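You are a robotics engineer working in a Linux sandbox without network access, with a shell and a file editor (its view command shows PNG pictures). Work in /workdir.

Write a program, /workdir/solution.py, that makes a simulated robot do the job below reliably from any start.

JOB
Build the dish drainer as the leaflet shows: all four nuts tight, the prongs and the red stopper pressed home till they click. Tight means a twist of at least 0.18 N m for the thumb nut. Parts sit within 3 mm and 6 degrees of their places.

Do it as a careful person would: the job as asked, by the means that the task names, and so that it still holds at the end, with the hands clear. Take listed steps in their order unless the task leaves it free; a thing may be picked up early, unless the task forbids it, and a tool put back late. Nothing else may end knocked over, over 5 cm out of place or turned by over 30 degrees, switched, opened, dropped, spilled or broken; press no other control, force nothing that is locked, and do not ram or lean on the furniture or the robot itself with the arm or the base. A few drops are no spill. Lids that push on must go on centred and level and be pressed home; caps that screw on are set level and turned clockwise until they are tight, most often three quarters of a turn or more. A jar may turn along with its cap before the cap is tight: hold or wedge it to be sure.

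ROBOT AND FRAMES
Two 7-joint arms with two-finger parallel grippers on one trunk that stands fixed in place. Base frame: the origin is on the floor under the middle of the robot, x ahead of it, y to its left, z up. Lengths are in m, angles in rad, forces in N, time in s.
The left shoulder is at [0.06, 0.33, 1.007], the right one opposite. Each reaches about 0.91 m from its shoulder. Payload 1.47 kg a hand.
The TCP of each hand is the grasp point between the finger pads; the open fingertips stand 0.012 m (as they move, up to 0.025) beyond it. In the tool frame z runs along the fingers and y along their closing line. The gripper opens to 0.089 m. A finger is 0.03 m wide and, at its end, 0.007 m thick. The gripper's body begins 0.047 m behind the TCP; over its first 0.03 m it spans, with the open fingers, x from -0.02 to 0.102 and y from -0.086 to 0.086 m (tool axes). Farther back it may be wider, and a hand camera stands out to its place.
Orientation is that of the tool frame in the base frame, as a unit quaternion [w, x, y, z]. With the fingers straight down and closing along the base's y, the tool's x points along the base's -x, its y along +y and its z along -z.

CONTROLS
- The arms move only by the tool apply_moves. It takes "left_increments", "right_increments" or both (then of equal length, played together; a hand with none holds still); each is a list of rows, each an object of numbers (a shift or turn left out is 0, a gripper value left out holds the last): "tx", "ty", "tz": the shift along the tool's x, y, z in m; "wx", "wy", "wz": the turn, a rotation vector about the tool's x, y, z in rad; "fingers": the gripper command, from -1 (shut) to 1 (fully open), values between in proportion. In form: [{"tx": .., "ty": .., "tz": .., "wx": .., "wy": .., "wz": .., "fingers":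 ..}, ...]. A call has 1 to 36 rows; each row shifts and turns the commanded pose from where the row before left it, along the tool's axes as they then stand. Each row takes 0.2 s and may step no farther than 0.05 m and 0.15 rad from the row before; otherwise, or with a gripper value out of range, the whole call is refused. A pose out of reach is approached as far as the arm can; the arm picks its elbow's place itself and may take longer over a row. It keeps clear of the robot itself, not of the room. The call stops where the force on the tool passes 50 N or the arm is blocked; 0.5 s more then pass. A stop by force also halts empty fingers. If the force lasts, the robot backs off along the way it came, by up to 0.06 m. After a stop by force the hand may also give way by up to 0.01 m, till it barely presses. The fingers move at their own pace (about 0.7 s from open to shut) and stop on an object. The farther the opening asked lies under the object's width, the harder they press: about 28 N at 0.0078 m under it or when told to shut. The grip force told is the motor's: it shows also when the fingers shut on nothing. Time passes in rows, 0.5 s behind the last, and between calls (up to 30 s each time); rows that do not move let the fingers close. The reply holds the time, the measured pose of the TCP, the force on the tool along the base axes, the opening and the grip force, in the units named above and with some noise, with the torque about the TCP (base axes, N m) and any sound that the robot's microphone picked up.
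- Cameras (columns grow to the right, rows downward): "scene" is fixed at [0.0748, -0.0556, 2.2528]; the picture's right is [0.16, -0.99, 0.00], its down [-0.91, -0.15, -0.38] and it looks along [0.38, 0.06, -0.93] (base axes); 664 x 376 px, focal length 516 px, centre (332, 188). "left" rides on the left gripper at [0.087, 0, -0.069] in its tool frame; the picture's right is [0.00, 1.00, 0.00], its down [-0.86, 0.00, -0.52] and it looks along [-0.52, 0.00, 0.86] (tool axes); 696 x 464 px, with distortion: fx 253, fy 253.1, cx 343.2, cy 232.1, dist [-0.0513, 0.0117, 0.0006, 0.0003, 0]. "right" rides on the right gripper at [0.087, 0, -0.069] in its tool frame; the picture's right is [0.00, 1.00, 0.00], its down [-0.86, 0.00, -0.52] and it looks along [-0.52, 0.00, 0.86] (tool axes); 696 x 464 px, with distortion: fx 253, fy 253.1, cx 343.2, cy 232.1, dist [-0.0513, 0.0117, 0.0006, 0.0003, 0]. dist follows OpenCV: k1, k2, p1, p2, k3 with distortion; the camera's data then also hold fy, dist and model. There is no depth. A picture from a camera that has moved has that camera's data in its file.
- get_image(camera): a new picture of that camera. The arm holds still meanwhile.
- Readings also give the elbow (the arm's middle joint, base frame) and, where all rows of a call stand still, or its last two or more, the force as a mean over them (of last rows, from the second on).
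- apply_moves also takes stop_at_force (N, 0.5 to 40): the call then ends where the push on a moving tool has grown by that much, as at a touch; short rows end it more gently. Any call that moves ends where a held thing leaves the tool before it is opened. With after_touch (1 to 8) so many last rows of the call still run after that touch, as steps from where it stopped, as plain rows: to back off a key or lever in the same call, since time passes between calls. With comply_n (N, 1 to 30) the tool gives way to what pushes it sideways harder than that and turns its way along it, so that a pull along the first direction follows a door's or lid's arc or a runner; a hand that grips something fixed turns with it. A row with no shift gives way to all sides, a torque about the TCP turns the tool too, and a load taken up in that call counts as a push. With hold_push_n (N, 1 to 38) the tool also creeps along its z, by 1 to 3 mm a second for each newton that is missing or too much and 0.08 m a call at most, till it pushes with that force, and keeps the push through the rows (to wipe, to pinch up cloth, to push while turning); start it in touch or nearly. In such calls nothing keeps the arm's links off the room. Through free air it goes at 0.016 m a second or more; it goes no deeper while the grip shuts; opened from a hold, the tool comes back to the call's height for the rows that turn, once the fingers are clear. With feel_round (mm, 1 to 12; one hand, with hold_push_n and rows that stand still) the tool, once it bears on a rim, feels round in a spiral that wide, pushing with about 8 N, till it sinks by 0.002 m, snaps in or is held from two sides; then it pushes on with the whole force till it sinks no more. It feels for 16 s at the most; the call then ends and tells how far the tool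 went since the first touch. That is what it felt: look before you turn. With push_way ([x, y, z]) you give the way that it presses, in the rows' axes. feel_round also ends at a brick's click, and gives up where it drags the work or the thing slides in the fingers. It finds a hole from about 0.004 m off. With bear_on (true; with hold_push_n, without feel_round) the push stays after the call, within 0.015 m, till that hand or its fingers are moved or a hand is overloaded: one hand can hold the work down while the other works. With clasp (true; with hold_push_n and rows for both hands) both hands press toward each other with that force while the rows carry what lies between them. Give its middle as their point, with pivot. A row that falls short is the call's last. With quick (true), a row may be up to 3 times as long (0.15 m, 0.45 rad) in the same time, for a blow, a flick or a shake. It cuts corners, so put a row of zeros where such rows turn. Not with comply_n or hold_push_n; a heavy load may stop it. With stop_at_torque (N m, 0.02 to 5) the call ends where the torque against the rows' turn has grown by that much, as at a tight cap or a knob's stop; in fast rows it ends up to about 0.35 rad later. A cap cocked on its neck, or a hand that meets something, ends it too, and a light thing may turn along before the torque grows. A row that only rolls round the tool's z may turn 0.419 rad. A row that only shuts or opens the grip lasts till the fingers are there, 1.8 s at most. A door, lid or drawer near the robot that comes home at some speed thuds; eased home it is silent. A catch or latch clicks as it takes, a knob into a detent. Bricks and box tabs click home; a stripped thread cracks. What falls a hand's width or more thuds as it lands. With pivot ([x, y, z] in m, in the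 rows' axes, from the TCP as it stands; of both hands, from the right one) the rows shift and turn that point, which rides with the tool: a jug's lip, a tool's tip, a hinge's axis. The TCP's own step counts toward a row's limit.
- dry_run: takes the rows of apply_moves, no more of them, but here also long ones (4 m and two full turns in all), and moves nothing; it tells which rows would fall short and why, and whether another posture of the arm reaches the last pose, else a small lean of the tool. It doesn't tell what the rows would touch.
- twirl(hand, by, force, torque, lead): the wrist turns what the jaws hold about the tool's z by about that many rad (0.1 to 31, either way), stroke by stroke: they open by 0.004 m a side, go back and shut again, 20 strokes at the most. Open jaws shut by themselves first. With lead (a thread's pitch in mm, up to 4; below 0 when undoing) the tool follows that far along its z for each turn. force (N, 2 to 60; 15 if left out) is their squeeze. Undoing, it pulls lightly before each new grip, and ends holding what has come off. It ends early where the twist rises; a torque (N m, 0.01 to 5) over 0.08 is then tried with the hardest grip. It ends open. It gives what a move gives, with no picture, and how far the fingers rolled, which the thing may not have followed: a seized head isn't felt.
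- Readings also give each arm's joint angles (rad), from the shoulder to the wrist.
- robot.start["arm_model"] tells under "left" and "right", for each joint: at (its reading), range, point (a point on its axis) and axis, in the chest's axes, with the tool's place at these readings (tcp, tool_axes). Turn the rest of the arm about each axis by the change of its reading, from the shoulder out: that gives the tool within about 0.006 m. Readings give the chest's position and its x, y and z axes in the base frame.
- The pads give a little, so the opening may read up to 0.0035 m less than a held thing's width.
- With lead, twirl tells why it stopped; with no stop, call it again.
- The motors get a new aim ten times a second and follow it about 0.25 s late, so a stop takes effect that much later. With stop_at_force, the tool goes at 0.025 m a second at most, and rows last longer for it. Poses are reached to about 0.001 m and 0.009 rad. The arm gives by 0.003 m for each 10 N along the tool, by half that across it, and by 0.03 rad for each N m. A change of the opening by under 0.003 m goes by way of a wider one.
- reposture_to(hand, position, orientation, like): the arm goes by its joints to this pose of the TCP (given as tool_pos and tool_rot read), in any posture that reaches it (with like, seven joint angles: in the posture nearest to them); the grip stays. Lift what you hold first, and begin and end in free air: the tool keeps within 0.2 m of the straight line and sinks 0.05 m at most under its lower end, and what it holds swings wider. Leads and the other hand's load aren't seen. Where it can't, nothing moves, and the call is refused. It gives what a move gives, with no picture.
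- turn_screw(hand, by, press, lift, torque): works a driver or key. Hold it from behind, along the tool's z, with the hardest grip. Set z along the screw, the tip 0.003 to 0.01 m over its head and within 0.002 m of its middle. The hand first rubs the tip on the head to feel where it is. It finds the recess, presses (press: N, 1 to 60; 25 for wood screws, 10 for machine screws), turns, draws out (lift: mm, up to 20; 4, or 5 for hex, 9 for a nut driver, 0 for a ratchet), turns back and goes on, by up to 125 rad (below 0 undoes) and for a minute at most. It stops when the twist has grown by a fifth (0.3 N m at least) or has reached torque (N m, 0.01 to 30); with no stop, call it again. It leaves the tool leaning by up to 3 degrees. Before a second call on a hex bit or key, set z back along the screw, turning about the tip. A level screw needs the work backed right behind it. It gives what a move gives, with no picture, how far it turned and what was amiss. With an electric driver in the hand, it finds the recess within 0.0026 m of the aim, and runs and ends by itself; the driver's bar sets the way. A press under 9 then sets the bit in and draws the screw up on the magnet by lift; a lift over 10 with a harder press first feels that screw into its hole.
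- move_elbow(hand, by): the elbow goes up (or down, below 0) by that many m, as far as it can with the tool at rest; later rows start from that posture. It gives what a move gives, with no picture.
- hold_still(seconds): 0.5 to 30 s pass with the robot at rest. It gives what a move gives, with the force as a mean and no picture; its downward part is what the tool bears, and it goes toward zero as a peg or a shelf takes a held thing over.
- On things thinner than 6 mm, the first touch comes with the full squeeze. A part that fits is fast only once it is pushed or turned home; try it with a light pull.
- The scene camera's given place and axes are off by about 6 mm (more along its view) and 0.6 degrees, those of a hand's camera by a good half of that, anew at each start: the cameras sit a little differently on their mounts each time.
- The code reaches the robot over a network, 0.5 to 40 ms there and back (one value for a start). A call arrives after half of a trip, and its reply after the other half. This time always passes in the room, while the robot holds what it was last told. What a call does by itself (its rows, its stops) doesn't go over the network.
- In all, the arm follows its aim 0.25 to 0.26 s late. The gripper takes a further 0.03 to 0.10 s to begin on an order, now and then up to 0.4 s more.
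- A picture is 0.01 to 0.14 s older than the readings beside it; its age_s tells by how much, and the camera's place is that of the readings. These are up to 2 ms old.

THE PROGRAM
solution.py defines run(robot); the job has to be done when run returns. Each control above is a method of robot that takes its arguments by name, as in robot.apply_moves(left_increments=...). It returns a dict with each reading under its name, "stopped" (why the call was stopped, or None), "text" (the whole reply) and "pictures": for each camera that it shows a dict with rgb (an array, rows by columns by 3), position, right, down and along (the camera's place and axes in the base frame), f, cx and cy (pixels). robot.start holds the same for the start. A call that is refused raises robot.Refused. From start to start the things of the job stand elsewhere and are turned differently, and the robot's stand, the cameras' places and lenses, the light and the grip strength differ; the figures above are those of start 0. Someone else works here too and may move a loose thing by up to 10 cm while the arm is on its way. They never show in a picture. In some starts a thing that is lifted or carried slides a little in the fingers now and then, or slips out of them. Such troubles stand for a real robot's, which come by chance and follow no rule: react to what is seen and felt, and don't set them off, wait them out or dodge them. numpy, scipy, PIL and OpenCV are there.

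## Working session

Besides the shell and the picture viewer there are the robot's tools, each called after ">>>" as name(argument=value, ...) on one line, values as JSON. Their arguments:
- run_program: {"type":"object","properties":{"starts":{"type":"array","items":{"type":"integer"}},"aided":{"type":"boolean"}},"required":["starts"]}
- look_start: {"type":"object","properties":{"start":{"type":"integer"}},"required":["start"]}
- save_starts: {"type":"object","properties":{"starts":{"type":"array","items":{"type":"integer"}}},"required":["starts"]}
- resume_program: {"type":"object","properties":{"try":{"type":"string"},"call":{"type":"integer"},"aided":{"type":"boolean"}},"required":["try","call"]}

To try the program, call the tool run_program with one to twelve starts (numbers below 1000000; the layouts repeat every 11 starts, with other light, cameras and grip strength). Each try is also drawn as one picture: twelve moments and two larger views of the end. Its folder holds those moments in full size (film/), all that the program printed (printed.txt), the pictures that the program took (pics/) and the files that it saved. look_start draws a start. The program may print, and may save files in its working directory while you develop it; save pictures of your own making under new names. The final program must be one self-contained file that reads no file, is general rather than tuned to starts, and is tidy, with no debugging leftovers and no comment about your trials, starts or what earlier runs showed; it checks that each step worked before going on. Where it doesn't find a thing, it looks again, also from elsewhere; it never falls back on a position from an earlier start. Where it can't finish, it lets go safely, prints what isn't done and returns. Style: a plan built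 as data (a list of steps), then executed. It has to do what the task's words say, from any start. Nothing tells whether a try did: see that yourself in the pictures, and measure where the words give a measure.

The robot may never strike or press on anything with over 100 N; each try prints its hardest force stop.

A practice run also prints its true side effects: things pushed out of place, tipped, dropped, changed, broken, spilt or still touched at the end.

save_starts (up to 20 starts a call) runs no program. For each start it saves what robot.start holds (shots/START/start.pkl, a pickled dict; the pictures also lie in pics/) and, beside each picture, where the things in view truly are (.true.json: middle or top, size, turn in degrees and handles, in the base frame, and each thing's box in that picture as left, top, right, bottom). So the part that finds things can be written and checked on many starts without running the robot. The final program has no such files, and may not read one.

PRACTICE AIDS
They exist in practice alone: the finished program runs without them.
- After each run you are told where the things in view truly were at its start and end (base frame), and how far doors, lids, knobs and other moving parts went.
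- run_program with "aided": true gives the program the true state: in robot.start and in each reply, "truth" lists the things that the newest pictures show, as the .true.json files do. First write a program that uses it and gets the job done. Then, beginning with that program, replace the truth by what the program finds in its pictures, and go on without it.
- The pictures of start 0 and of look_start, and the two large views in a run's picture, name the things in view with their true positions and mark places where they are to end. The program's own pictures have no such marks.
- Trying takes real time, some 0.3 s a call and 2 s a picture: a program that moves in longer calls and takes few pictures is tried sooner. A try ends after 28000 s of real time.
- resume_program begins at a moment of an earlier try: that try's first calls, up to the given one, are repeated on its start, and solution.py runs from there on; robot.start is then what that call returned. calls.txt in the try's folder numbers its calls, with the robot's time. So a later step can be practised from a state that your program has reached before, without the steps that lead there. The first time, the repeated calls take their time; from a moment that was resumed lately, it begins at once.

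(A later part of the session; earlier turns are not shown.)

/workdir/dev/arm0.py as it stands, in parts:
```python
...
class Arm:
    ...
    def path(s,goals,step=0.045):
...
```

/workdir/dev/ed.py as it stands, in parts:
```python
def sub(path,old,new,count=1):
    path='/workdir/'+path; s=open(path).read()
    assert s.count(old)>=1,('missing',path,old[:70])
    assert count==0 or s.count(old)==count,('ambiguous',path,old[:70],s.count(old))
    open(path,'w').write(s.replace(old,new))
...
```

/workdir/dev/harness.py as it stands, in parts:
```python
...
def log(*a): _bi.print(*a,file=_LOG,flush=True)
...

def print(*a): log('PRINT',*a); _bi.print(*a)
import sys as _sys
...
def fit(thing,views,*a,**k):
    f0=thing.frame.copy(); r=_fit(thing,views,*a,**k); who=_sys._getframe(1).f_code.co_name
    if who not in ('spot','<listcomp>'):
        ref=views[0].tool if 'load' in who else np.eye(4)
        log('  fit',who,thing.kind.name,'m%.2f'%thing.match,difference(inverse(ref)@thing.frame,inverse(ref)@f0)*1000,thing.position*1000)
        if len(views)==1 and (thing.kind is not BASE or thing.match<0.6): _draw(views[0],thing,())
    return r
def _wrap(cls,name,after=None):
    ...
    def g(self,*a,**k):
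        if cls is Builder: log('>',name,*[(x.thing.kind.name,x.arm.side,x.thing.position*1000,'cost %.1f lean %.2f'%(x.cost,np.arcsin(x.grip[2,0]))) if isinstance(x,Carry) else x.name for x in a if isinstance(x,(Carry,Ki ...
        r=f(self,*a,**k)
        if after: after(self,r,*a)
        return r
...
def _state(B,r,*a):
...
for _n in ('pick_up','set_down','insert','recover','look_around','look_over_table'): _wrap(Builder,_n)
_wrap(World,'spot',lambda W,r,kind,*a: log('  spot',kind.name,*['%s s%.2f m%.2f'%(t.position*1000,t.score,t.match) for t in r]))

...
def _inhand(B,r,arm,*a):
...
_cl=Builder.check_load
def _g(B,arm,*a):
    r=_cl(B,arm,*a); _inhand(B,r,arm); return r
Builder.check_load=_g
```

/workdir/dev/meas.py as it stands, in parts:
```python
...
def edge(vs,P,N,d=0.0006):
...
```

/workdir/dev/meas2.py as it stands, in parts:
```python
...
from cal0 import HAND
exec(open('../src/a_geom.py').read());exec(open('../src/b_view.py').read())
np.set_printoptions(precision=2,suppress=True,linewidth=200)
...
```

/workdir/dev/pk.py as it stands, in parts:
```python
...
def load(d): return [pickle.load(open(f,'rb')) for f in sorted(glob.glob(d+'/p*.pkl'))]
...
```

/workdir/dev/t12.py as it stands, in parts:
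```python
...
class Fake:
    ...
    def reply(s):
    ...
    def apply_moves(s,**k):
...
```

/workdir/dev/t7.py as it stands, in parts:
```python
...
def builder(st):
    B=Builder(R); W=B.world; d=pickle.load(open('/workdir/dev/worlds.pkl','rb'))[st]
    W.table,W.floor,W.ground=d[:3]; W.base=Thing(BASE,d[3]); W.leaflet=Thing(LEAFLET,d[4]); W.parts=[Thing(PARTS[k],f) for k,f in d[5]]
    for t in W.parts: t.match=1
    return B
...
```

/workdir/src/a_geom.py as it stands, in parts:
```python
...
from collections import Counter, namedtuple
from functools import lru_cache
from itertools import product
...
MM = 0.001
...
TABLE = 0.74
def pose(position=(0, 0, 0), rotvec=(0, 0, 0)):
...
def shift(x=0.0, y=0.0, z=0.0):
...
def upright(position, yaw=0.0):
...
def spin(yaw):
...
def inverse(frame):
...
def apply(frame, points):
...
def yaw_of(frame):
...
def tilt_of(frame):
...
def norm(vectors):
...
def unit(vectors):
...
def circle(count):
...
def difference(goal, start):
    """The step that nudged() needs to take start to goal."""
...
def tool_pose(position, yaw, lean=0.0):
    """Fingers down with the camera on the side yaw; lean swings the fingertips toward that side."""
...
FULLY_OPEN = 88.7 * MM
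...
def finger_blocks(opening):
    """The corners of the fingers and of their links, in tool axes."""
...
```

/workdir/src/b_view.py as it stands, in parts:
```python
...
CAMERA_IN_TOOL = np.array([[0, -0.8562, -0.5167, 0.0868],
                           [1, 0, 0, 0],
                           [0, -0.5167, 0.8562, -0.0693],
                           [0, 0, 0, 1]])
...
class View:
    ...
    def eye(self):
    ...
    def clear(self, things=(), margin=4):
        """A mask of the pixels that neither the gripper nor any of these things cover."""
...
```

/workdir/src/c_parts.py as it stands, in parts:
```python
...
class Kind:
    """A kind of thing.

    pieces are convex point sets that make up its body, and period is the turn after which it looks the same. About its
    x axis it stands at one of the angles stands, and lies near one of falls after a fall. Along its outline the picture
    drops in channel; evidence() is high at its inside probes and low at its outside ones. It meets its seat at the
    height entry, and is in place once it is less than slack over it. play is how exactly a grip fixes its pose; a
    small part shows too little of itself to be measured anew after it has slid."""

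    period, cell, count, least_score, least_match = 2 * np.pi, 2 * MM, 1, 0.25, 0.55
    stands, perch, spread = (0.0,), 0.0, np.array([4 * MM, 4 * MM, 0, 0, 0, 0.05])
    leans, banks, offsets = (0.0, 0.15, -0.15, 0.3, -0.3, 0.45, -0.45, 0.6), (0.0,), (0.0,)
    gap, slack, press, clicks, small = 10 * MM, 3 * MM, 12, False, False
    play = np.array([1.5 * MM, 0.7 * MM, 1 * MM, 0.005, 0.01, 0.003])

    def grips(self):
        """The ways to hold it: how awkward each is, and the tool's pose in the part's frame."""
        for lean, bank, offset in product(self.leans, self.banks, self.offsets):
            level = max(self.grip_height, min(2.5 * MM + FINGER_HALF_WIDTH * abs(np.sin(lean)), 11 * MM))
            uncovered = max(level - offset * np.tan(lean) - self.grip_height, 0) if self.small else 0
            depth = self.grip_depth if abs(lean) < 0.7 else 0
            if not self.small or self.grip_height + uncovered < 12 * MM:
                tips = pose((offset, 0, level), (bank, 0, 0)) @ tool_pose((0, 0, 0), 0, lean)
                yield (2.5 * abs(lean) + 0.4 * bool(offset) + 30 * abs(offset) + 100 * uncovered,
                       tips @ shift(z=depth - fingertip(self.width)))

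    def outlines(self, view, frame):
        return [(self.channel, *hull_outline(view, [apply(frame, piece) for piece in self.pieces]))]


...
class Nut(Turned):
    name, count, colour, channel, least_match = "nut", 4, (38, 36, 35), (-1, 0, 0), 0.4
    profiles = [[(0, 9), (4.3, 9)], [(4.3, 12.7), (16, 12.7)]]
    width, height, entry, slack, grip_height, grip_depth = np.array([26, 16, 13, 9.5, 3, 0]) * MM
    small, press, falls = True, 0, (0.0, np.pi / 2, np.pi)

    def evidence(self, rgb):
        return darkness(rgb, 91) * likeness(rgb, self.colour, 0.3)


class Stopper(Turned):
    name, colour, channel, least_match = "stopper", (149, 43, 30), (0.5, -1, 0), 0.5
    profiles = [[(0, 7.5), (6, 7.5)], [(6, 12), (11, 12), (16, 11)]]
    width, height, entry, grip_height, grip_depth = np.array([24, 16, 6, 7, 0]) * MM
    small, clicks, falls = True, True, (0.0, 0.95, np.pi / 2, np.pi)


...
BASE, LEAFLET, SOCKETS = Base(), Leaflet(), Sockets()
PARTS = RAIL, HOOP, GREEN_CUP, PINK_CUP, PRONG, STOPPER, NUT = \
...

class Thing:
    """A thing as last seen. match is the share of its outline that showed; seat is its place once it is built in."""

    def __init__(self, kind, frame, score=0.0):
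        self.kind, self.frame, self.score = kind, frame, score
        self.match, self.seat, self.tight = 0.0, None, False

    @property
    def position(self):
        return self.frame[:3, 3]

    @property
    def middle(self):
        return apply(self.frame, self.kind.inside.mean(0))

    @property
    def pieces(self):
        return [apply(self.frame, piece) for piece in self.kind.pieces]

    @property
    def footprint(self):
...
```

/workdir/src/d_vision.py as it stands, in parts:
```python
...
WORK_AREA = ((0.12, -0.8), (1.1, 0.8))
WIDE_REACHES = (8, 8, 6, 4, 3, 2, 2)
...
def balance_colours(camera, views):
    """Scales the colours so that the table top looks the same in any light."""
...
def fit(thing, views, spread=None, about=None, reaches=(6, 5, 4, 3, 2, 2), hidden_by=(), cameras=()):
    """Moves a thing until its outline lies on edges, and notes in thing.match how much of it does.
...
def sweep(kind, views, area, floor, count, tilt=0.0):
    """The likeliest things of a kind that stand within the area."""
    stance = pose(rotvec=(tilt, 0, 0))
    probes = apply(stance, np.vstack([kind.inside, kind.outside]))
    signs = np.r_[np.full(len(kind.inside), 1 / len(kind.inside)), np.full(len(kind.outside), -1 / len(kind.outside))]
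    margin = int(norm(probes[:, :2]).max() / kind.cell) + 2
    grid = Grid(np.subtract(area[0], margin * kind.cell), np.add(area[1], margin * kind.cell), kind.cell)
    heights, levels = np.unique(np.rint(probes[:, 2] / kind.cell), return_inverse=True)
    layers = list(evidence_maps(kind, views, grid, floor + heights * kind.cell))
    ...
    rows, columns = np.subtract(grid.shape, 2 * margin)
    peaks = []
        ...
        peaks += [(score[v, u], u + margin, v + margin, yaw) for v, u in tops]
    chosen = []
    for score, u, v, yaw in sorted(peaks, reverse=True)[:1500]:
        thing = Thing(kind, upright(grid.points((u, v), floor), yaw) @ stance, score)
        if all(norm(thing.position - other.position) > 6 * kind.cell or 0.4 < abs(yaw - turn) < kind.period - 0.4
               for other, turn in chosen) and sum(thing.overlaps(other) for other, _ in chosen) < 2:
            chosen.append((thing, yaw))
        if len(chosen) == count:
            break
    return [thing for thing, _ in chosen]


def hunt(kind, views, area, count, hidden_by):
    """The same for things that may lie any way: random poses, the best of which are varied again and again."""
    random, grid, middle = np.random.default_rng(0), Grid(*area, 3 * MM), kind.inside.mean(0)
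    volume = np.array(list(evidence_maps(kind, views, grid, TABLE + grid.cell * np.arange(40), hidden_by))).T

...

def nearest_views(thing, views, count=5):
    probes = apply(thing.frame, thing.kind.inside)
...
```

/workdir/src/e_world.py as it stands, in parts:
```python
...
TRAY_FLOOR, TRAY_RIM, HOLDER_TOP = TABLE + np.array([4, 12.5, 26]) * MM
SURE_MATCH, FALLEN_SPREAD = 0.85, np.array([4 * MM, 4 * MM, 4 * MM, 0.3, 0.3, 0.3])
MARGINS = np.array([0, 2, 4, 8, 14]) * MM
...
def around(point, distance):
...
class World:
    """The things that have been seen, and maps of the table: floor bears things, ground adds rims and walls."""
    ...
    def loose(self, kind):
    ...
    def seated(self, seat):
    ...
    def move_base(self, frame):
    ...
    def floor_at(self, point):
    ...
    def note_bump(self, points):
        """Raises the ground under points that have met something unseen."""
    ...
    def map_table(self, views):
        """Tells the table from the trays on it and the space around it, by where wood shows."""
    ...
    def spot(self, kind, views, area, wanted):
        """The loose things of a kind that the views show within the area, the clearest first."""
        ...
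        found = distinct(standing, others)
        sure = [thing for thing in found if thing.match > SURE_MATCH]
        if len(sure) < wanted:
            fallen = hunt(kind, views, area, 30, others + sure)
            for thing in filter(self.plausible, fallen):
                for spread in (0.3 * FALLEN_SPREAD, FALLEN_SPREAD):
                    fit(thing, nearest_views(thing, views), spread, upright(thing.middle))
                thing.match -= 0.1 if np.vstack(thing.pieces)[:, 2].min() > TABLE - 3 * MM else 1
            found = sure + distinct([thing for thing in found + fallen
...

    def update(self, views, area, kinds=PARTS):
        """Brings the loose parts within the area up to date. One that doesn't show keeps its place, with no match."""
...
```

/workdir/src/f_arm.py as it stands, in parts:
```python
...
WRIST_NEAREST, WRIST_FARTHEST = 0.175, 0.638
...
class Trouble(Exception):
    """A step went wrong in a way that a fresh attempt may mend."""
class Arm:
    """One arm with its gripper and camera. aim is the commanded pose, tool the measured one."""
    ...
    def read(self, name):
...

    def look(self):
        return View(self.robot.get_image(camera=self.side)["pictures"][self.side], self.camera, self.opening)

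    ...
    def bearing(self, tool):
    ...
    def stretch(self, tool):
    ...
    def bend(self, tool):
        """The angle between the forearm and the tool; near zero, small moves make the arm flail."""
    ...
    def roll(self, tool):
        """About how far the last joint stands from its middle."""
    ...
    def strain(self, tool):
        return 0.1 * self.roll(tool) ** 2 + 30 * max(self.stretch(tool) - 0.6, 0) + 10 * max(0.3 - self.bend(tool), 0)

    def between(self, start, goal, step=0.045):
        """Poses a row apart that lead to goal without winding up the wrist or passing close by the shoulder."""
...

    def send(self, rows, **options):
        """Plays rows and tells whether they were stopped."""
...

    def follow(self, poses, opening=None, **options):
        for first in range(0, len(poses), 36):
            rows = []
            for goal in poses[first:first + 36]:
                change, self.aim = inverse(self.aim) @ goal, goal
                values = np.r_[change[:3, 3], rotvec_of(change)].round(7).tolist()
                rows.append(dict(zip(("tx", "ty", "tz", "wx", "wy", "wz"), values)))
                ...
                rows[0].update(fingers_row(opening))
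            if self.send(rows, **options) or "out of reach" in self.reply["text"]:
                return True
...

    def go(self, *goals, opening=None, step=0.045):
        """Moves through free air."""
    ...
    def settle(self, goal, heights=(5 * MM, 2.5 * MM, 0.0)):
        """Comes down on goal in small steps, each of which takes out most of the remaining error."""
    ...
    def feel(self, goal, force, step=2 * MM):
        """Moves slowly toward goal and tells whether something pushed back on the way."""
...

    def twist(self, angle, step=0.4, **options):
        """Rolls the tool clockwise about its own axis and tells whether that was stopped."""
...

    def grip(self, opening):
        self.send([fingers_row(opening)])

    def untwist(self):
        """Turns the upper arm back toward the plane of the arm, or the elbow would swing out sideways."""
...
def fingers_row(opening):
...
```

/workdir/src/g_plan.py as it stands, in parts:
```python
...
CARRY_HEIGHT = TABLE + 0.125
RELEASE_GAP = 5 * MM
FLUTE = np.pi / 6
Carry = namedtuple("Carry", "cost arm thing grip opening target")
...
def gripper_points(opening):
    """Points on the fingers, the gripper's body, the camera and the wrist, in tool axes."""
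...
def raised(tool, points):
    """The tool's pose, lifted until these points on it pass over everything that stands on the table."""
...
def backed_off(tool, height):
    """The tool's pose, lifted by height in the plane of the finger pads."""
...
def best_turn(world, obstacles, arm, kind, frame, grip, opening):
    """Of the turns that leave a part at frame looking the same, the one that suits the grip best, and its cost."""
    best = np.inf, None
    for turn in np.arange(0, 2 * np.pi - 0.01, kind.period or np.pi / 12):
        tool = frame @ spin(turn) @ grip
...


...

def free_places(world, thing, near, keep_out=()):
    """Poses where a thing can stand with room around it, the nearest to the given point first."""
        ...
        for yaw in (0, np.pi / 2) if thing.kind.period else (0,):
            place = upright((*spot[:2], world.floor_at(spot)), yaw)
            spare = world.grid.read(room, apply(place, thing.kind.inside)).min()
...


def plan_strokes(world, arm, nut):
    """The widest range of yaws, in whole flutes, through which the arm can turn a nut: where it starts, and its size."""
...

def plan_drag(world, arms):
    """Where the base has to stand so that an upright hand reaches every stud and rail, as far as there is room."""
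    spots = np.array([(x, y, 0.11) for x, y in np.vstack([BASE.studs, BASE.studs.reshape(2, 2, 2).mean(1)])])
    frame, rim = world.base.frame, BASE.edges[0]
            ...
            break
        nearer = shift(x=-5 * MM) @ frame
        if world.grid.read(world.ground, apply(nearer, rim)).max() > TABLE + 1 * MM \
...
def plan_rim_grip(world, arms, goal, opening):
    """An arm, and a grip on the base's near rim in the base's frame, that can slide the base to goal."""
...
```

```bash
cd /workdir && python - <<'EOF'
import sys; sys.path.insert(0,'dev')
from ed import *
c='src/c_parts.py'; d='src/d_vision.py'; e='src/e_world.py'; g='src/g_plan.py'; f='src/f_arm.py'
sub(c,'    period, cell, count, least_score, least_match = 2 * np.pi, 2 * MM, 1, 0.25, 0.55\n','    period, cell, count, least_score, least_match, sure_match = 2 * np.pi, 2 * MM, 1, 0.25, 0.55, 0.65\n')
sub(c,'name, count, colour, channel, least_match = "nut", 4, (38, 36, 35), (-1, 0, 0), 0.4','name, count, colour, channel, least_match, sure_match = "nut", 4, (38, 36, 35), (-1, 0, 0), 0.5, 0.75')
sub(c,'name, colour, channel, least_match = "stopper", (149, 43, 30), (0.5, -1, 0), 0.5','name, colour, channel, least_match, sure_match = "stopper", (149, 43, 30), (0.5, -1, 0), 0.45, 0.92')
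sub(c,'self.match, self.seat, self.tight = 0.0, None, False','self.match, self.seat, self.examined, self.tight = 0.0, None, False, False')
between(d,'    chosen = []\n    for index in np.argsort(-scores):','def nearest_views','''    chosen = []
    for index in np.argsort(-scores):
        frame = pose(centres[index] + (*grid.low, TABLE), turns[index].as_rotvec()) @ shift(*-middle)
        thing = Thing(kind, frame, scores[index])
        if thing.score > kind.least_score and all(norm(thing.middle - other.middle) > 15 * MM or not kind.small
                                                  and frame[:3, 2] @ other.frame[:3, 2] < 0.9 for other in chosen):
            chosen.append(thing)
    if not kind.small:
        return chosen[:30]
    return [Thing(kind, upright(thing.middle, yaw) @ pose(rotvec=(tilt, 0, 0)) @ shift(*-middle), thing.score)
            for thing in chosen[:4] for tilt in kind.falls for yaw in np.arange(8 if tilt % np.pi else 1) * np.pi / 4]


''')
sub(d,'def hunt(kind, views, area, count, hidden_by):','def hunt(kind, views, area, hidden_by):')
sub(e,'hunt(kind, views, area, 30, others + sure)','hunt(kind, views, area, others + sure)')
sub(e,'SURE_MATCH, FALLEN_SPREAD = 0.85, np','FALLEN_SPREAD = np')
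sub(e,'thing.match > SURE_MATCH','thing.match > kind.sure_match')
sub(e,'''                for spread in (0.3 * FALLEN_SPREAD, FALLEN_SPREAD):
                    fit(thing, nearest_views(thing, views), spread, upright(thing.middle))
''','''                fit(thing, nearest_views(thing, views), FALLEN_SPREAD, upright(thing.middle), WIDE_REACHES)
''')
sub(e,'0.3, 0.3, 0.3])','0.15, 0.15, 0.15])')
sub(e,'thing.match -= 0.1 if','thing.match -= 0.05 if')
between(g,'    best = np.inf, None\n','def free_places','''    best, first = (np.inf, None), 0.0 if kind.period else np.arctan2(-frame[2, 0], frame[2, 1])
    for turn in first + np.arange(0, 2 * np.pi - 0.01, kind.period or np.pi / 12):
        tool = frame @ spin(turn) @ grip
        high = shift(z=CARRY_HEIGHT - frame[2, 3]) @ tool
        if tool[2, 2] < -0.3 and abs(tool[2, 1]) < 0.6 and arm.reaches(tool) and arm.reaches(high):
            room = world.room(obstacles, apply(tool, gripper_points(opening)))
            cost = (np.inf, 8, 3, 1, 0.3, 0)[room] + max(arm.strain(tool), arm.strain(high))
            best = min(best, (cost, spin(turn)), key=lambda option: option[0])
    return best


def plan_carry(world, arms, thing, target, obstacles=None):
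    """The easiest way for one arm to take a thing to target, or None. grip is the tool's pose in the thing's frame."""
    kind, best = thing.kind, None
    obstacles = world.obstacles([thing]) if obstacles is None else obstacles
    options = [(effort + extra, grip, kind.width + 2 * gap)
               for effort, grip in kind.grips() for extra, gap in ((0, kind.gap), (1.5, kind.gap / 2))]
    for (effort, grip, opening), arm in product(sorted(options, key=lambda option: option[0]), arms):
        if best and effort > best.cost:
            break
        taking, take = best_turn(world, obstacles, arm, kind, thing.frame, grip, opening)
        if take is None:
            continue
        leaving, leave = best_turn(world, obstacles, arm, kind, target, grip, kind.width + 2 * RELEASE_GAP)
        if leave is not None and (best is None or effort + taking + leaving < best.cost):
            best = Carry(effort + taking + leaving, arm, thing, take @ grip, opening, target @ leave @ inverse(take))
    return best


''')
sub(g,'place = upright((*spot[:2], world.floor_at(spot)), yaw)','place = upright((*spot[:2], world.floor_at(spot) + 4 * MM), yaw)')
sub(g,'np.vstack([BASE.studs, BASE.studs.reshape(2, 2, 2).mean(1)])','np.vstack([BASE.studs, BASE.rails])')
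sub(f,'10 * max(0.3 - self.bend(tool), 0)','15 * max(0.3 - self.bend(tool), 0)')
sub(f,'''    def twist(self, angle''','''    def pull(self, height):
        """Rises gently and tells whether the load came free."""
        goal = shift(z=height) @ self.aim
        return any(not self.feel(goal, 3.5, 3 * MM) for _ in range(2)) and self.read("force")[2] > -4

    def twist(self, angle''')
EOF
cat > src/h_job.py <<'EOF'
# ---------------------------------------------------------------------------- the work

SURVEY = [(0.38, 0.36, 0.0, 0.35), (0.52, 0.34, 1.5, 0.45), (0.64, 0.33, 0.0, 0.5), (0.55, 0.22, -1.5, 0.2)]
FROM_ABOVE = [(-1.5, 0.1, 0.3), (-0.5, 0.55, 0.3), (0.5, 0.2, 0.3), (1.5, 0.4, 0.3)]
FROM_ASIDE = [(2.2, -0.3, 0.24), (0.75, -0.2, 0.22), (-0.75, -0.2, 0.22), (-2.2, -0.3, 0.24)]
PECKS = np.vstack([np.zeros((2, 3)), 1.5 * MM * circle(6), 3 * MM * circle(10)])
SLIDES = [pose((x * MM, 0, z * MM), (0, turn, 0)) for x in (-7, 0, 7) for z in (-7, 0, 7) for turn in (-0.14, 0, 0.14)]
SLIDE_SPREAD = np.array([5 * MM, 0.7 * MM, 5 * MM, 0.02, 0.1, 0.003])
SEAT_SPREAD = np.array([1.5 * MM, 1.5 * MM, 1 * MM, 0.03, 0.03, 0.01])
TOUCH_FORCE, WEDGE_TORQUE = 4, 0.14
SEATING_TORQUE, TIGHT_TORQUES = 0.1, (0.25, 0.3)


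def shows_at(kind, frame, view):
    """Whether the view shows a part of this kind well within the job's tolerance of frame."""
    wanted = Thing(kind, frame)
    sighting = fit(Thing(kind, frame), [view], SEAT_SPREAD)
    return sighting.match > 0.5 and norm(sighting.middle - wanted.middle) < 3 * MM and tilt_of(sighting.frame) < 0.06


class Builder:
    """Carries out the steps.

    busy is the arm at work, load the thing in its hand, hold that thing's pose in the tool's frame and origin the
    pose it was taken from. doubts are places that need another look."""

    def __init__(self, robot):
        self.arms = [Arm(robot, "left"), Arm(robot, "right")]
        self.world, self.doubts = World(), []
        self.busy = self.load = self.hold = self.origin = None

    # ------------------------------------------------------------------------ moving

    def bulk(self, arm):
        """Points on the hand and on what it holds, in tool axes."""
        points = gripper_points(round(arm.opening, 2))
        return points if self.load is None else np.vstack([points, apply(self.hold, np.vstack(self.load.kind.pieces))])

    def rise(self, arm):
        lift = raised(arm.aim, self.bulk(arm))[2, 3] - arm.aim[2, 3]
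        if lift > 3 * MM:
            arm.go(shift(z=lift) @ arm.aim if self.load else backed_off(arm.aim, lift))

    def travel(self, arm, goal, opening=None):
        """Goes up and across to above goal, round the leaflet if need be, once the other arm is out of the way."""
        if self.busy not in (arm, None):
            self.travel(self.busy, self.busy.rest)
        self.busy = arm
        points = self.bulk(arm) if opening is None else np.vstack([self.bulk(arm), gripper_points(opening)])
        start, end, obstacles = raised(arm.aim, points), raised(goal, points), self.world.obstacles([self.load])
        for back in np.arange(0, 0.4, 0.05):
            limit = max(start[0, 3], end[0, 3]) - back
            stops = [start] + [shift(x=limit - tool[0, 3]) @ tool for tool in (start, end) if tool[0, 3] > limit] + [end]
            way = [tool for pair in zip(stops, stops[1:]) for tool in arm.between(*pair)]
            rooms = [self.world.room(obstacles, apply(tool, points)) for tool in way]
            if min(rooms) >= min(rooms[0], rooms[-1]):
                break
        self.rise(arm)
        for stop in stops[1:]:
            for tool in arm.between(arm.aim, stop)[::-6][::-1]:
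                arm.untwist()
                arm.go(raised(tool, points), opening=opening)
        arm.untwist()

    def withdraw(self):
        if self.busy:
            self.travel(self.busy, self.busy.rest)
        self.busy = None

    # ------------------------------------------------------------------------ looking

    def look_over_table(self, arm):
        views = []
        for x, y, yaw, lean in SURVEY:
            self.travel(arm, tool_pose((x, y * arm.sign, TABLE + 0.33), yaw * arm.sign, lean), FULLY_OPEN)
            views.append(arm.look())
        return views

    def look_around(self, point, sides, arm=None):
        """Pictures of a point from sides given as turn, lean and distance, or from as near as the arm can safely get."""
        arm = arm or max(self.arms, key=lambda arm: arm.sign * point[1] + 0.15 * (arm is self.busy))
        obstacles, views = self.world.obstacles(), []
        for turn, lean, distance in sides:
            tool = tool_pose(point, arm.bearing(tool_pose(point, 0)) + turn * arm.sign, lean)
            tool = tool @ shift(*-apply(CAMERA_IN_TOOL, (0, -0.25 * distance, distance)))
            tool = raised(tool, gripper_points(FULLY_OPEN))
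            retreat = (arm.rest[:3, 3] + (0.1, 0, -0.1) - tool[:3, 3]) / 12
            for _ in range(12):
                if arm.reaches(tool) and arm.bend(tool) > 0.2 \
                        and self.world.room(obstacles, apply(tool, gripper_points(FULLY_OPEN))) == len(MARGINS):
                    self.travel(arm, tool, FULLY_OPEN)
                    views.append(arm.look())
                    break
                tool = shift(*retreat) @ tool
        return views

    def find_base(self, views, cameras=()):
        """Searches the views for the base, and calibrates the given cameras on it."""
        options = []
        for thing in sweep(BASE, views, WORK_AREA, TABLE, 4):
            for camera in cameras:
                camera.mount = np.eye(4)
            fit(thing, views, reaches=(8, 8, 6, 6, 4, 3, 2), cameras=cameras)
            options.append((thing, [camera.mount for camera in cameras]))
        base, mounts = max(options, key=lambda option: option[0].match, default=(None, []))
        if base is None or base.match < BASE.least_match:
            raise Trouble("the base wasn't found")
        for camera, mount in zip(cameras, mounts):
            camera.mount = mount
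        self.world.base = base
        self.world.move_base(base.frame)

    def check_base(self, view):
        """Follows the base if it has shifted a little."""
        world = self.world
        hidden_by = [thing for thing in world.parts if thing.seat is not None or thing is self.load]
        for spread, reaches in ((0.4, (4, 3, 2, 2)), (2, (16, 14, 12, 10) + WIDE_REACHES)):
            base = fit(Thing(BASE, world.base.frame), [view], spread * BASE.spread, None, reaches, hidden_by)
            if base.match > BASE.least_match:
                world.move_base(base.frame)
                return
        world.base.match = 0.0
        raise Trouble("the base isn't where it was")

    def check_load(self, arm, view):
        """Measures how the load sits in the fingers."""
        thing, kind, tool = self.load, self.load.kind, arm.tool
        if not arm.holds(kind):
            raise Trouble(f"the {kind.name} slipped out of the fingers")
        pads, thing.frame = tool @ shift(z=12 * MM), tool @ self.hold
        sighting = fit(Thing(kind, thing.frame), [view], kind.play, pads, (6, 4, 3, 2, 2))
        if sighting.match < 0.75:
            slid = max((fit(Thing(kind, pads @ slide @ inverse(pads) @ thing.frame), [view], SLIDE_SPREAD, pads, WIDE_REACHES)
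                        for slide in SLIDES), key=lambda option: option.match)
            sighting = slid if slid.match > sighting.match + 0.2 else sighting
        moved, self.hold = norm(sighting.middle - thing.middle), inverse(tool) @ sighting.frame
        thing.frame = sighting.frame
        if sighting.match < 0.4 or kind.small and (moved > 2 * MM or tilt_of(thing.frame) > 0.07):
            raise Trouble(f"the {kind.name} slid in the fingers")

    def lose(self, thing):
        """Forgets a thing, so that it is looked for anew."""
        self.world.parts.remove(thing)
        self.doubts.append(np.r_[thing.middle[:2], TABLE])

    def relocate(self, thing, view):
        """Makes sure that a loose thing is still where it was."""
        sighting = fit(Thing(thing.kind, thing.frame), [view], 0.4 * thing.kind.spread)
        if sighting.match < thing.kind.least_match:
            self.lose(thing)
            raise Trouble(f"the {thing.kind.name} isn't where it was")
        thing.frame = sighting.frame

    def confirm(self, things, views, heights=(0.0,)):
        """Makes sure that things sit at one of these heights over their seats; looks from more sides before it doubts."""
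        for sides in ([], FROM_ABOVE, FROM_ASIDE):
            for view in self.look_around(things[0].middle, sides) or views:
                self.check_base(view)
                things = [thing for thing in things
                          if not any(shows_at(thing.kind, shift(z=height) @ thing.frame, view) for height in heights)]
            if not things:
                return
        for thing in things:
            self.lose(thing)
        raise Trouble(f"a {things[0].kind.name} isn't in its place")

    # ------------------------------------------------------------------------ taking and putting

    def pick_up(self, carry):
        """Comes down on a thing in two stages, making sure at each that it is still there, and grips it."""
        arm, thing, world = carry.arm, carry.thing, self.world
        self.travel(arm, backed_off(thing.frame @ carry.grip, 30 * MM), carry.opening)
        self.relocate(thing, arm.look())
        tool = thing.frame @ carry.grip
        over = np.vstack(thing.pieces)[:, 2].max() + 8 * MM - apply(tool, gripper_points(carry.opening))[:, 2].min()
        arm.descend(backed_off(tool, over))
        self.relocate(thing, arm.look())
        tool = thing.frame @ carry.grip
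        arm.settle(backed_off(tool, over - 4 * MM), [0])
        if arm.feel(backed_off(arm.aim, tool[2, 3] - arm.tool[2, 3]), TOUCH_FORCE + 1, 4 * MM) \
                and arm.tool[2, 3] > tool[2, 3] + 3 * MM:
            for finger in finger_blocks(carry.opening)[:2]:
                world.note_bump(apply(arm.tool, finger[:4]))
            self.lose(thing)
            raise Trouble(f"the fingers met something beside the {thing.kind.name}")
        arm.grip(0.0)
        if not arm.holds(thing.kind):
            arm.grip(carry.opening)
            self.lose(thing)
            raise Trouble(f"the fingers missed the {thing.kind.name}")
        self.load, self.hold, self.origin = thing, inverse(arm.tool) @ thing.frame, thing.frame
        self.hold[1, 3] -= (self.hold @ carry.grip)[1, 3]
        if not arm.pull(30 * MM):
            raise Trouble(f"the {thing.kind.name} didn't come free")

    def let_go(self, arm):
        self.load.frame = arm.tool @ self.hold
        arm.grip(self.load.kind.width + 2 * RELEASE_GAP)
        self.load = None
        self.rise(arm)

    def set_down(self, arm, place):
        thing, tool = self.load, place @ inverse(self.hold)
        self.travel(arm, tool)
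        arm.descend(shift(z=35 * MM) @ tool)
        arm.settle(shift(z=27 * MM) @ tool)
        arm.feel(shift(z=-42 * MM) @ arm.aim, TOUCH_FORCE, 3 * MM)
        self.let_go(arm)
        if thing.kind is not HOOP:
            thing.frame = upright((*thing.position[:2], self.world.floor_at(thing.position)), yaw_of(thing.frame))

    def move_aside(self, thing, near, keep_out=(), onward=None):
        """Stands a thing on a free place, if it can; given onward, on one from which an arm can take it there."""
        world = self.world
        obstacles = world.obstacles([thing])
        for place in free_places(world, thing, near, keep_out)[:25]:
            carry = plan_carry(world, self.arms, thing, place, obstacles)
            if carry and (onward is None or plan_carry(world, self.arms, Thing(thing.kind, place), onward, obstacles)):
                self.pick_up(carry)
                self.origin = carry.target
                self.set_down(carry.arm, carry.target)
                return True
        return False

    def make_way(self, thing, target):
        """Moves a neighbour that keeps the hands from a thing, or else stands the thing where it is handier."""
        world = self.world
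        for other in world.parts:
            if other.seat is None and other.kind is not HOOP and 0 < norm(other.position - thing.position) < 0.2 \
                    and not thing.fallen and plan_carry(world, self.arms, thing, target, world.obstacles([thing, other])):
                return self.move_aside(other, other.position, [thing.position + 0.16 * circle(12)])
        return thing.kind is not HOOP and self.move_aside(thing, (thing.position + (0.45, 0, 0)) / 2, onward=target)

    def gather(self, kind):
        """The loose parts of a kind, after a search if there are none and a closer look at any that is unclear."""
        world = self.world
        if not world.loose(kind):
            world.update([view for arm in self.arms for view in self.look_over_table(arm)], WORK_AREA)
        for side in (0, 0.3, -0.3):
            if not world.loose(kind):
                world.update(self.look_around(world.base.position + (0, side, 0), FROM_ABOVE + FROM_ASIDE), WORK_AREA)
        for thing in world.loose(kind):
            if not thing.examined and (thing.match < kind.sure_match or thing.fallen):
                views = self.look_around(thing.middle, FROM_ASIDE + FROM_ABOVE[:1])
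                thing.examined, thing.match = True, 0.0
                world.update(views, around(thing.middle, 0.15), [kind])
        return world.loose(kind)

    def choose(self, kind, seat):
        """Plans to bring a part to its seat: one that is already there but sits badly, or else the handiest."""
        world = self.world
        target = Thing(kind, world.base.frame @ seat)
        things = self.gather(kind)
        if not things:
            raise Trouble(f"no loose {kind.name} was found")
        things = [thing for thing in things if norm(thing.position - target.position) < 12 * MM] or things
        for _ in range(3):
            carries = [plan_carry(world, self.arms, thing, target.frame) for thing in things if not thing.fallen]
            if any(carries):
                return min(filter(None, carries), key=lambda carry: carry.cost)
            if not any(self.make_way(thing, target.frame) for thing in things):
                break
        raise Trouble(f"no hand can bring a {kind.name} to its place")

    def insert(self, arm, seat):
        """Lines the load up over its seat by sight and lowers it by touch; tries close by if it meets the edge."""
        kind, world = self.load.kind, self.world
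        mount = Thing(SOCKETS, world.base.frame)

        def goal(height):
            return mount.frame @ shift(z=height) @ seat @ inverse(self.hold)

        def height():
            return (inverse(mount.frame @ seat) @ arm.tool @ self.hold)[2, 3]

        def line_up():
            view = arm.look()
            self.check_load(arm, view)
            self.check_base(view)
            mount.frame = world.base.frame
            if kind is HOOP:
                fit(mount, [view], reaches=(3, 2, 2), hidden_by=[thing for thing in world.parts if thing.kind is HOOP])

        def home():
            return arm.clicked if kind.clicks else height() < kind.slack

        self.travel(arm, goal(0))
        line_up()
        arm.descend(goal(kind.entry + 11 * MM))
        arm.sounds = ""
        for offset in PECKS:
            line_up()
            arm.settle(shift(*offset) @ goal(kind.entry + 3 * MM))
            if not arm.feel(shift(z=-height() - 8 * MM) @ arm.aim, TOUCH_FORCE):
                raise Trouble(f"the {kind.name} met nothing at its place")
            if kind.press and height() < kind.entry - 2.5 * MM and not home():
                arm.feel(shift(z=-height() - 8 * MM) @ arm.aim, kind.press, 1.5 * MM)
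            if home() and arm.holds(kind):
                return
            if not arm.pull(kind.entry + 11 * MM - height()):
                break
        raise Trouble(f"the {kind.name} wouldn't go into its place")

    def wedge(self, arm):
        """Turns a seated hoop until its legs bear on opposite sides of their wide holes, so that it can't lean."""
        for _ in range(3):
            centre = shift(*(arm.tool @ self.hold)[:3, 3])
            missing = WEDGE_TORQUE + arm.read("wrist_torque")[2]
            if missing > 0.02:
                arm.follow([centre @ spin(angle) @ inverse(centre) @ arm.aim for angle in np.arange(1, 13) * 0.005],
                           stop_at_torque=missing + 0.04)

    def free_hand(self):
        """After a trouble, puts the load back or else down, and lifts the open hand clear."""
        arm, thing = self.busy, self.load
        if thing and arm.holds(thing.kind):
            place, self.origin = self.origin, None
            if place is not None and arm.pull(20 * MM):
                self.set_down(arm, place)
                return
            arm.feel(shift(z=TABLE - (arm.tool @ self.hold)[2, 3]) @ arm.aim, TOUCH_FORCE, 5 * MM)
        if thing:
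            self.let_go(arm)
            self.lose(thing)
        elif arm:
            if arm.read("finger_force") > 5:
                arm.grip(arm.opening + 2 * RELEASE_GAP)
            self.rise(arm)

    def recover(self):
        """Frees the hand, and looks again wherever something was amiss."""
        world = self.world
        self.free_hand()
        if world.base and not world.base.match:
            self.find_base(self.look_around(world.base.position, FROM_ABOVE + FROM_ASIDE))
        while self.doubts:
            point = self.doubts.pop()
            self.doubts = [other for other in self.doubts if norm(other - point) > 0.1]
            world.update(self.look_around(point, FROM_ABOVE + FROM_ASIDE), around(point, 0.3))

    # ------------------------------------------------------------------------ the steps; each passes over what is done

    def survey(self):
        """Looks the table over with both hands, calibrates their cameras on the base and finds the parts."""
        world, views = self.world, []
        if world.parts:
            return
        self.withdraw()
        cameras = [arm.camera for arm in self.arms]
        for arm in self.arms:
            inward = spin(-arm.sign * max(arm.sign * arm.bearing(arm.aim) + 0.1, 0))
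            ahead = shift(*arm.shoulder) @ inward @ shift(*-arm.shoulder) @ arm.aim
            arm.go(shift(z=arm.rest[2, 3] - ahead[2, 3]) @ ahead, arm.rest, opening=FULLY_OPEN)
        for arm in self.arms:
            views += self.look_over_table(arm)
            balance_colours(arm.camera, views[-len(SURVEY):])
        self.find_base(views, cameras)
        leaflets = [thing for thing in sweep(LEAFLET, views, WORK_AREA, TABLE, 8) if abs(yaw_of(thing.frame)) < 1]
        if not leaflets:
            raise Trouble("the leaflet wasn't found")
        world.leaflet = fit(leaflets[0], views)
        for arm in self.arms[::-1]:
            views += self.look_around(world.base.position, FROM_ABOVE, arm)
        fit(world.base, views, reaches=WIDE_REACHES, cameras=cameras)
        for kinds in ([RAIL], PARTS):
            world.parts = []
            world.update(views, WORK_AREA, kinds)
            world.map_table(views)

    def draw_near(self):
        """Slides the base nearer by its rim if its far studs are out of an upright hand's reach."""
        world = self.world
        if all(world.seated(seat) and world.seated(seat).tight for seat in SEATS[NUT]) \
                or within_reach(self.arms, world.base.frame, 2 * MM):
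            return
        goal = Thing(BASE, plan_drag(world, self.arms))
        if norm(goal.position - world.base.position) < 4 * MM:
            return
        for thing in [thing for thing in world.parts if thing.seat is None]:
            if max(cv2.pointPolygonTest(goal.footprint, corner.tolist(), True) for corner in thing.footprint) > -0.02:
                if not self.move_aside(thing, thing.position, [goal.footprint]):
                    raise Trouble(f"a {thing.kind.name} is in the base's way")
        opening = 22 * MM
        arm, grip = plan_rim_grip(world, self.arms, goal.frame, opening)
        self.travel(arm, world.base.frame @ grip, opening)
        self.check_base(arm.look())
        arm.descend(shift(z=20 * MM) @ world.base.frame @ grip)
        if arm.feel(world.base.frame @ grip, TOUCH_FORCE + 1, 4 * MM):
            raise Trouble("the fingers met something beside the base's rim")
        arm.grip(0.0)
        arm.feel(shift(*goal.position - world.base.position) @ arm.aim, 15, 5 * MM)
        world.move_base(shift(*(arm.tool[:2, 3] - (world.base.frame @ grip)[:2, 3])) @ world.base.frame)
        arm.grip(opening)
        self.rise(arm)
        self.check_base(arm.look())
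        if norm(goal.position - world.base.position) > 8 * MM:
            raise Trouble("the base didn't follow the hand")

    def fit_part(self, kind, seat):
        """Brings a part to its seat."""
        world = self.world
        if world.seated(seat):
            return
        carry = self.choose(kind, seat)
        turned_seat = inverse(world.base.frame) @ carry.target
        self.pick_up(carry)
        self.insert(carry.arm, turned_seat)
        if kind is HOOP:
            self.wedge(carry.arm)
        self.let_go(carry.arm)
        carry.thing.seat = seat
        self.confirm([carry.thing], [carry.arm.look()], np.arange(0, kind.slack - 1 * MM, 3 * MM))

    def tighten(self, seat):
        """Runs a nut down stroke by stroke until it bears each of the test torques."""
        world, opening = self.world, NUT.width + 2 * RELEASE_GAP
        nut = world.seated(seat)
        if nut.tight:
            return
        arm = max(self.arms, key=lambda arm: plan_strokes(world, arm, nut)[1] + 0.6 * (arm is self.busy))
        start, stroke = plan_strokes(world, arm, nut)
        if not stroke:
            raise Trouble("no hand has room to turn the nut")
        grip = inverse(nut.frame) @ start
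        self.travel(arm, start, opening)
        self.check_base(arm.look())
        arm.descend(shift(z=28 * MM) @ nut.frame @ grip)
        arm.settle(nut.frame @ grip, np.array([22, 12, 6, 3, 0]) * MM)
        start, turned, tests = arm.aim, 0.0, None
        while tests != []:
            arm.grip(0.0)
            if not arm.holds(NUT) or turned > 20 * np.pi:
                self.lose(nut)
                raise Trouble("the nut doesn't run down its stud")
            before = arm.roll(arm.tool)
            if tests is None:
                tests = list(TIGHT_TORQUES) if arm.twist(stroke, stop_at_torque=SEATING_TORQUE) else None
            else:
                tests = tests[1:] if arm.twist(min(stroke, 2 * FLUTE), 0.04, stop_at_torque=tests[0]) else None
            angle = before - arm.roll(arm.tool)
            turned += angle
            arm.grip(opening)
            if tests != []:
                arm.twist(-angle)
                arm.go(start)
        self.rise(arm)
        self.confirm([nut], [arm.look()])
        nut.tight = True

    def inspect(self):
        """Makes sure that every part still sits in its place."""
        self.confirm(list(self.world.parts), [])


# ---------------------------------------------------------------------------- the plan

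Step = namedtuple("Step", "label action arguments")
ATTEMPTS = 8


def assembly_plan():
    steps = [Step("finding the parts", Builder.survey, ()), Step("bringing the base within reach", Builder.draw_near, ())]
    for kind, seats in SEATS.items():
        for number, seat in enumerate(seats, 1):
            steps.append(Step(f"fitting {kind.name} {number} of {len(seats)}", Builder.fit_part, (kind, seat)))
            if kind is NUT:
                steps.append(Step(f"tightening nut {number} of {len(seats)}", Builder.tighten, (seat,)))
    return steps + [Step("checking the drainer", Builder.inspect, ()), Step("taking the hands away", Builder.withdraw, ())]


def run(robot):
    """Works through the plan; after a trouble it recovers and begins again with the first step that isn't done."""
    builder, plan, troubles = Builder(robot), assembly_plan(), Counter()
    number = 0
    while troubles[number] < ATTEMPTS:
        try:
            builder.recover()
            for number, step in enumerate(plan):
                step.action(builder, *step.arguments)
            print("The dish drainer is built.")
            return
        except (Trouble, robot.Refused) as trouble:
            print(f"Trouble in {plan[number].label}: {trouble}")
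            troubles[number] += 1
    for action in (builder.free_hand, builder.free_hand, builder.withdraw):
        with suppress(Trouble, robot.Refused):
            action()
    print("Not done: " + ", ".join(step.label for step in plan[number:]))
EOF
python - <<'EOF'
import sys; sys.path.insert(0,'/workdir/dev')
from ed import *
c='src/c_parts.py'; g='src/g_plan.py'; f='src/f_arm.py'
sub('src/a_geom.py','from functools','from contextlib import suppress\nfrom functools')
sub(c,'''

class Thing:''','''
RAIL_TOP = BASE.post_top + RAIL.height

# Each part's pose in the base's frame, in the leaflet's order.
SEATS = {kind: [upright((*place, height), np.pi / 2 * (kind is HOOP)) for place in places] for kind, places, height in [
    (RAIL, BASE.rails, BASE.post_top),
    (NUT, BASE.studs, RAIL_TOP),
    (HOOP, [BASE.rails.mean(0) + (hole, 0) for hole in RAIL.holes], RAIL_TOP - HOOP.entry),
    (STOPPER, [BASE.drain], BASE.drain_top - STOPPER.entry),
    (GREEN_CUP, BASE.rings[:1], BASE.floor),
    (PINK_CUP, BASE.rings[1:], BASE.floor),
    (PRONG, BASE.pegs, BASE.floor)]}


class Thing:''')
sub(c,'Nut()\n\nRAIL_TOP','Nut()\nRAIL_TOP')
sub(c,'''    @property
    def pieces(self):''','''    @property
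    def fallen(self):
        return tilt_of(self.frame) > 0.35

    @property
    def pieces(self):''')
between(g,'def plan_drag(','        nearer =','''def within_reach(arms, base, spare):
    """Whether an upright hand reaches every stud and rail of a base at this pose."""
    spots = apply(base, [(x, y, 0.11) for x, y in np.vstack([BASE.studs, BASE.rails])])
    return all(any(arm.stretch(tool_pose(spot, 0)) < WRIST_FARTHEST - spare for arm in arms) for spot in spots)


def plan_drag(world, arms):
    """Where the base has to stand to be within reach, as far as there is room."""
    frame, rim = world.base.frame, BASE.edges[0]
    while not within_reach(arms, frame, 6 * MM):
''')
sub(f,'''    def look(self):''','''    def holds(self, kind):
        return kind.width - 3.5 * MM < self.opening < kind.width + 1.5 * MM

    def look(self):''')
sub(f,'''    def pull(self''','''    def descend(self, goal):
        """Moves down through air that ought to be free."""
        if self.feel(goal, 8, 10 * MM) and norm(difference(goal, self.tool)[:3]) > 4 * MM:
            raise Trouble(f"the {self.side} hand was stopped on its way down")

    def pull(self''')
sub(f,'''        for first in range(0, len(poses), 36):
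            rows = []
            for goal in poses[first:first + 36]:
                change, self.aim = inverse(self.aim) @ goal, goal
                values''','''        for first in range(0, len(poses), 36):
            rows, aim = [], self.aim
            for goal in poses[first:first + 36]:
                change, aim = inverse(aim) @ goal, goal
                values''')
sub(f,'''            if self.send(rows, **options) or "out of reach" in self.reply["text"]:''','''            if self.send(rows, aim, **options):''')
between(f,'    def send(self','    def follow(','''    def send(self, rows, aim, **options):
        """Plays rows that lead to aim, and tells whether they were stopped or fell short."""
        self.reply = self.robot.apply_moves(**{f"{self.side}_increments": rows}, **options)
        self.sounds += str(self.reply.get("heard", ""))
        short = bool(self.reply["stopped"]) or "out of reach" in self.reply["text"]
        self.aim = self.tool if short else aim
        return short

''')
sub(f,'self.send([fingers_row(opening)])','self.send([fingers_row(opening)], self.aim)')
h='dev/harness.py'
sub(h,"def print(*a): log('PRINT',*a); _bi.print(*a)","def print(*a): log('PRINT #%d'%SPY.n,*a); _bi.print('#%d'%SPY.n,a[0].replace('Trouble in ','')[:90] if len(a)==1 else a)")
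sub(h,"    if who not in ('spot','<listcomp>'):","    if who not in ('spot','<listcomp>','<genexpr>'):")
sub(h,"if len(views)==1 and (thing.kind is not BASE or thing.match<0.6)","if len(views)==1 and thing.match<0.7 and who!='shows_at'")
sub(h,"""        if cls is Builder: log('>',name""","""        n0=SPY.n
        if cls is Builder and not after: log('>',name""")
sub(h,"        if after: after(self,r,*a)","        if after and (cls is World or SPY.n>n0): after(self,r,*a)")
sub(h,"'%s s%.2f m%.2f'%(t.position*1000,t.score,t.match)","'%s T%d s%.2f m%.2f'%(t.position*1000,np.degrees(tilt_of(t.frame)),t.score,t.match)")
sub(h,"""    r=_cl(B,arm,*a); _inhand(B,r,arm); return r""","""    h=B.hold
    try: _cl(B,arm,*a)
    finally:
        d=difference(B.hold,h)*1000
        if norm(d[:3])>2.5 or norm(d[3:])>40: log('  SLIDE',B.load.kind.name,d)
        _inhand(B,0,arm)""")
open('/workdir/'+h,'a').write('''
def _truths(B):
    W=B.world
    return [(t['name'][-4:].strip(),(apply(inverse(W.base.frame),t['centre'])*1000).round().astype(int).tolist(),t['tilt']) for t in SPY.truth or [] if 'centre' in t]
_wrap(Builder,'inspect',lambda B,r: log('  FINAL',_truths(B)))
_wrap(Builder,'recover',lambda B,r: (log('  SEEN',[(t['name'][-4:],t['centre'],t['tilt']) for t in SPY.truth or [] if 'centre' in t and t['tilt']>4]),B.world.leaflet and _state(B,r)))
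''')
EOF
cd /workdir; sed -i 's/    for t in W.parts: t.match=1/    for t in W.parts: t.match=1\n    W.base.match=1/' dev/t7.py; cat >> dev/t7.py <<'EOF'
  for k,tilt in ((STOPPER,.95),(STOPPER,1.57),(NUT,1.57),(PRONG,1.66),(PINK_CUP,1.57)):
    o=[];t0=time.time()
    for yaw in np.arange(8)*np.pi/4:
        B=builder(116); W=B.world; t=W.loose(k)[0]; W.parts=[x for x in W.parts if x is t or x.kind is not k]; m=t.middle; z=t.position[2]
        t.frame=spin(yaw)@pose(rotvec=(tilt,0,0)); t.frame=shift(*(m-t.middle)[:2],z-np.vstack(t.pieces)[:,2].min())@t.frame; t.examined=True
        def pick(c): B.load=c.thing; o.append('%s%.0f/%.1f'%(c.arm.side[0],c.cost,np.arcsin(c.grip[:3,2]@unit(c.grip[:3,0]*[1,1,0]))))
        def down(a,p): B.load.frame=shift(z=-.004)@p; B.load=None
        B.pick_up=pick; B.set_down=down
        try: B.choose(k,SEATS[k][0])
        except Trouble as e: o.append('FAIL')
    print(k.name,m[:2],tilt,*o,'%ds'%(time.time()-t0))
EOF
python dev/t7.py
```

```text
0 drag45 l rL1/2 rL1 nR0 t09 nL0 t99 nL1/2 t99 nL3/6 t99 hR0 hR0 hR0 hR0 hR0 hR0 sR0 gR0 pR0 pL0 pL0 pL0 2s
1 drag75 [r pr>530,-339] l rR2/4 rL0 nL1/2 t90 nL3/6 t09 nL1 t99 nL2/4 t09 hR0/1 hR1/1 hR1/1 hR1/1 hR1/3 hR1/1 sR1 gR1/4 pR0 pR0 pL0 pL2/6 3s
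2 drag0 rL0 rL0 nL1 t90 nL1/2 t99 nL1 t93 nL2/3 t99 hR0 hR0 hR0 hR0 hR0 hR0 sR0 gR0 pR2/6 pL0 pL0 pL0 2s
3 drag0 rL0 rL1 nL0 t99 nL1 t99 nL1 t99 nL1/2 t99 hR0 hR0 hR0 hR0 hR0 hR1/1 sR0 gR0/2 pR0 pL0 pL0 pL1/3 2s
4 drag60 [r gr>550,-319] l rL1/2 rL1 nL0 t90 nL2/3 t09 nL1 t90 nL1/2 t99 hR1/3 hR1/1 hR1/1 hR1/1 hR1/1 hR1/1 sR0 gR0/2 pR0 pL0 pL0 pL2/6 3s
5 drag0 rL1/2 rL1 nL0 t90 nL1/2 t99 nL1/-2 t90 nL1/2 t99 hR0/1 hR1 hR0 hR0 hR0 hR0 sR2 gR0 pL0 pL0 pL0 pL1/3 3s
6 drag40 [r pi>510,-339] l rL1/2 rL0 nL0 t90 nL2/3 t09 nL1 t99 nL0 t99 hR0 hR0 hR0 hR0 hR0 hR0 sR3/3 gR0 pR0 pL0 pL0 pL0 4s
7 drag0 rL0 rL1 nL0 t90 nL0 t99 nL0 t92 nR0 t99 hR0 hR0 hR0 hR0 hR0 hR0 [r pi>350,-439] sR5/-3 gR0 pR0 pL0 pL0 pL1/-3 3s
8 drag0 rL0 rL1 nL0 t90 nR1/2 t09 nL1 t90 nL1 t99 hL1/1 hR1/1 hR1/1 hR0 hR0 hR0 sR0 gR0 pR0 pL0 pL0 pL0/2 3s
9 drag80 [r gr>550,-279] [l nu>550,420] [l nu>610,420] l rL0 rL1 nL0 t90 nL1/2 t09 nL0 t90 nL0 t99 hR1/3 hR1/1 hR1/1 hR1/1 hR1/1 hR1/1 sR0 gR0/2 pR0 pL0 pL0 pL0 2s
10 drag35 l rL1/2 rL6/3 nL0 t90 nL2/3 t09 nL2/-3 t99 nL2/3 t99 hR1/1 hR1/1 hR1 hR0 hR0 hR0 sR3/6 gR0 pR0 pL0 pL0 pL2/6 5s
stopper [ 0.77 -0.48] 0.95 FAIL r6/0.9 r14/1.1 FAIL FAIL FAIL FAIL FAIL 36s
stopper [ 0.77 -0.48] 1.57 FAIL FAIL FAIL FAIL FAIL FAIL FAIL FAIL 18s
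nut [0.48 0.34] 1.57 l5/-0.6 l3/-0.6 FAIL l3/-0.6 l7/1.1 l8/0.9 FAIL l8/0.9 7s
prong [0.71 0.36] 1.66 l4/1.1 FAIL FAIL FAIL l3/1.1 l4/1.1 FAIL l4/1.1 11s
pink cup [ 0.45 -0.13] 1.57 r2/-0.5 r12/1.1 r3/1.1 l2/-0.5 l1/-0.5 l1/-0.5 r1/-0.5 r1/-0.5 2s
```

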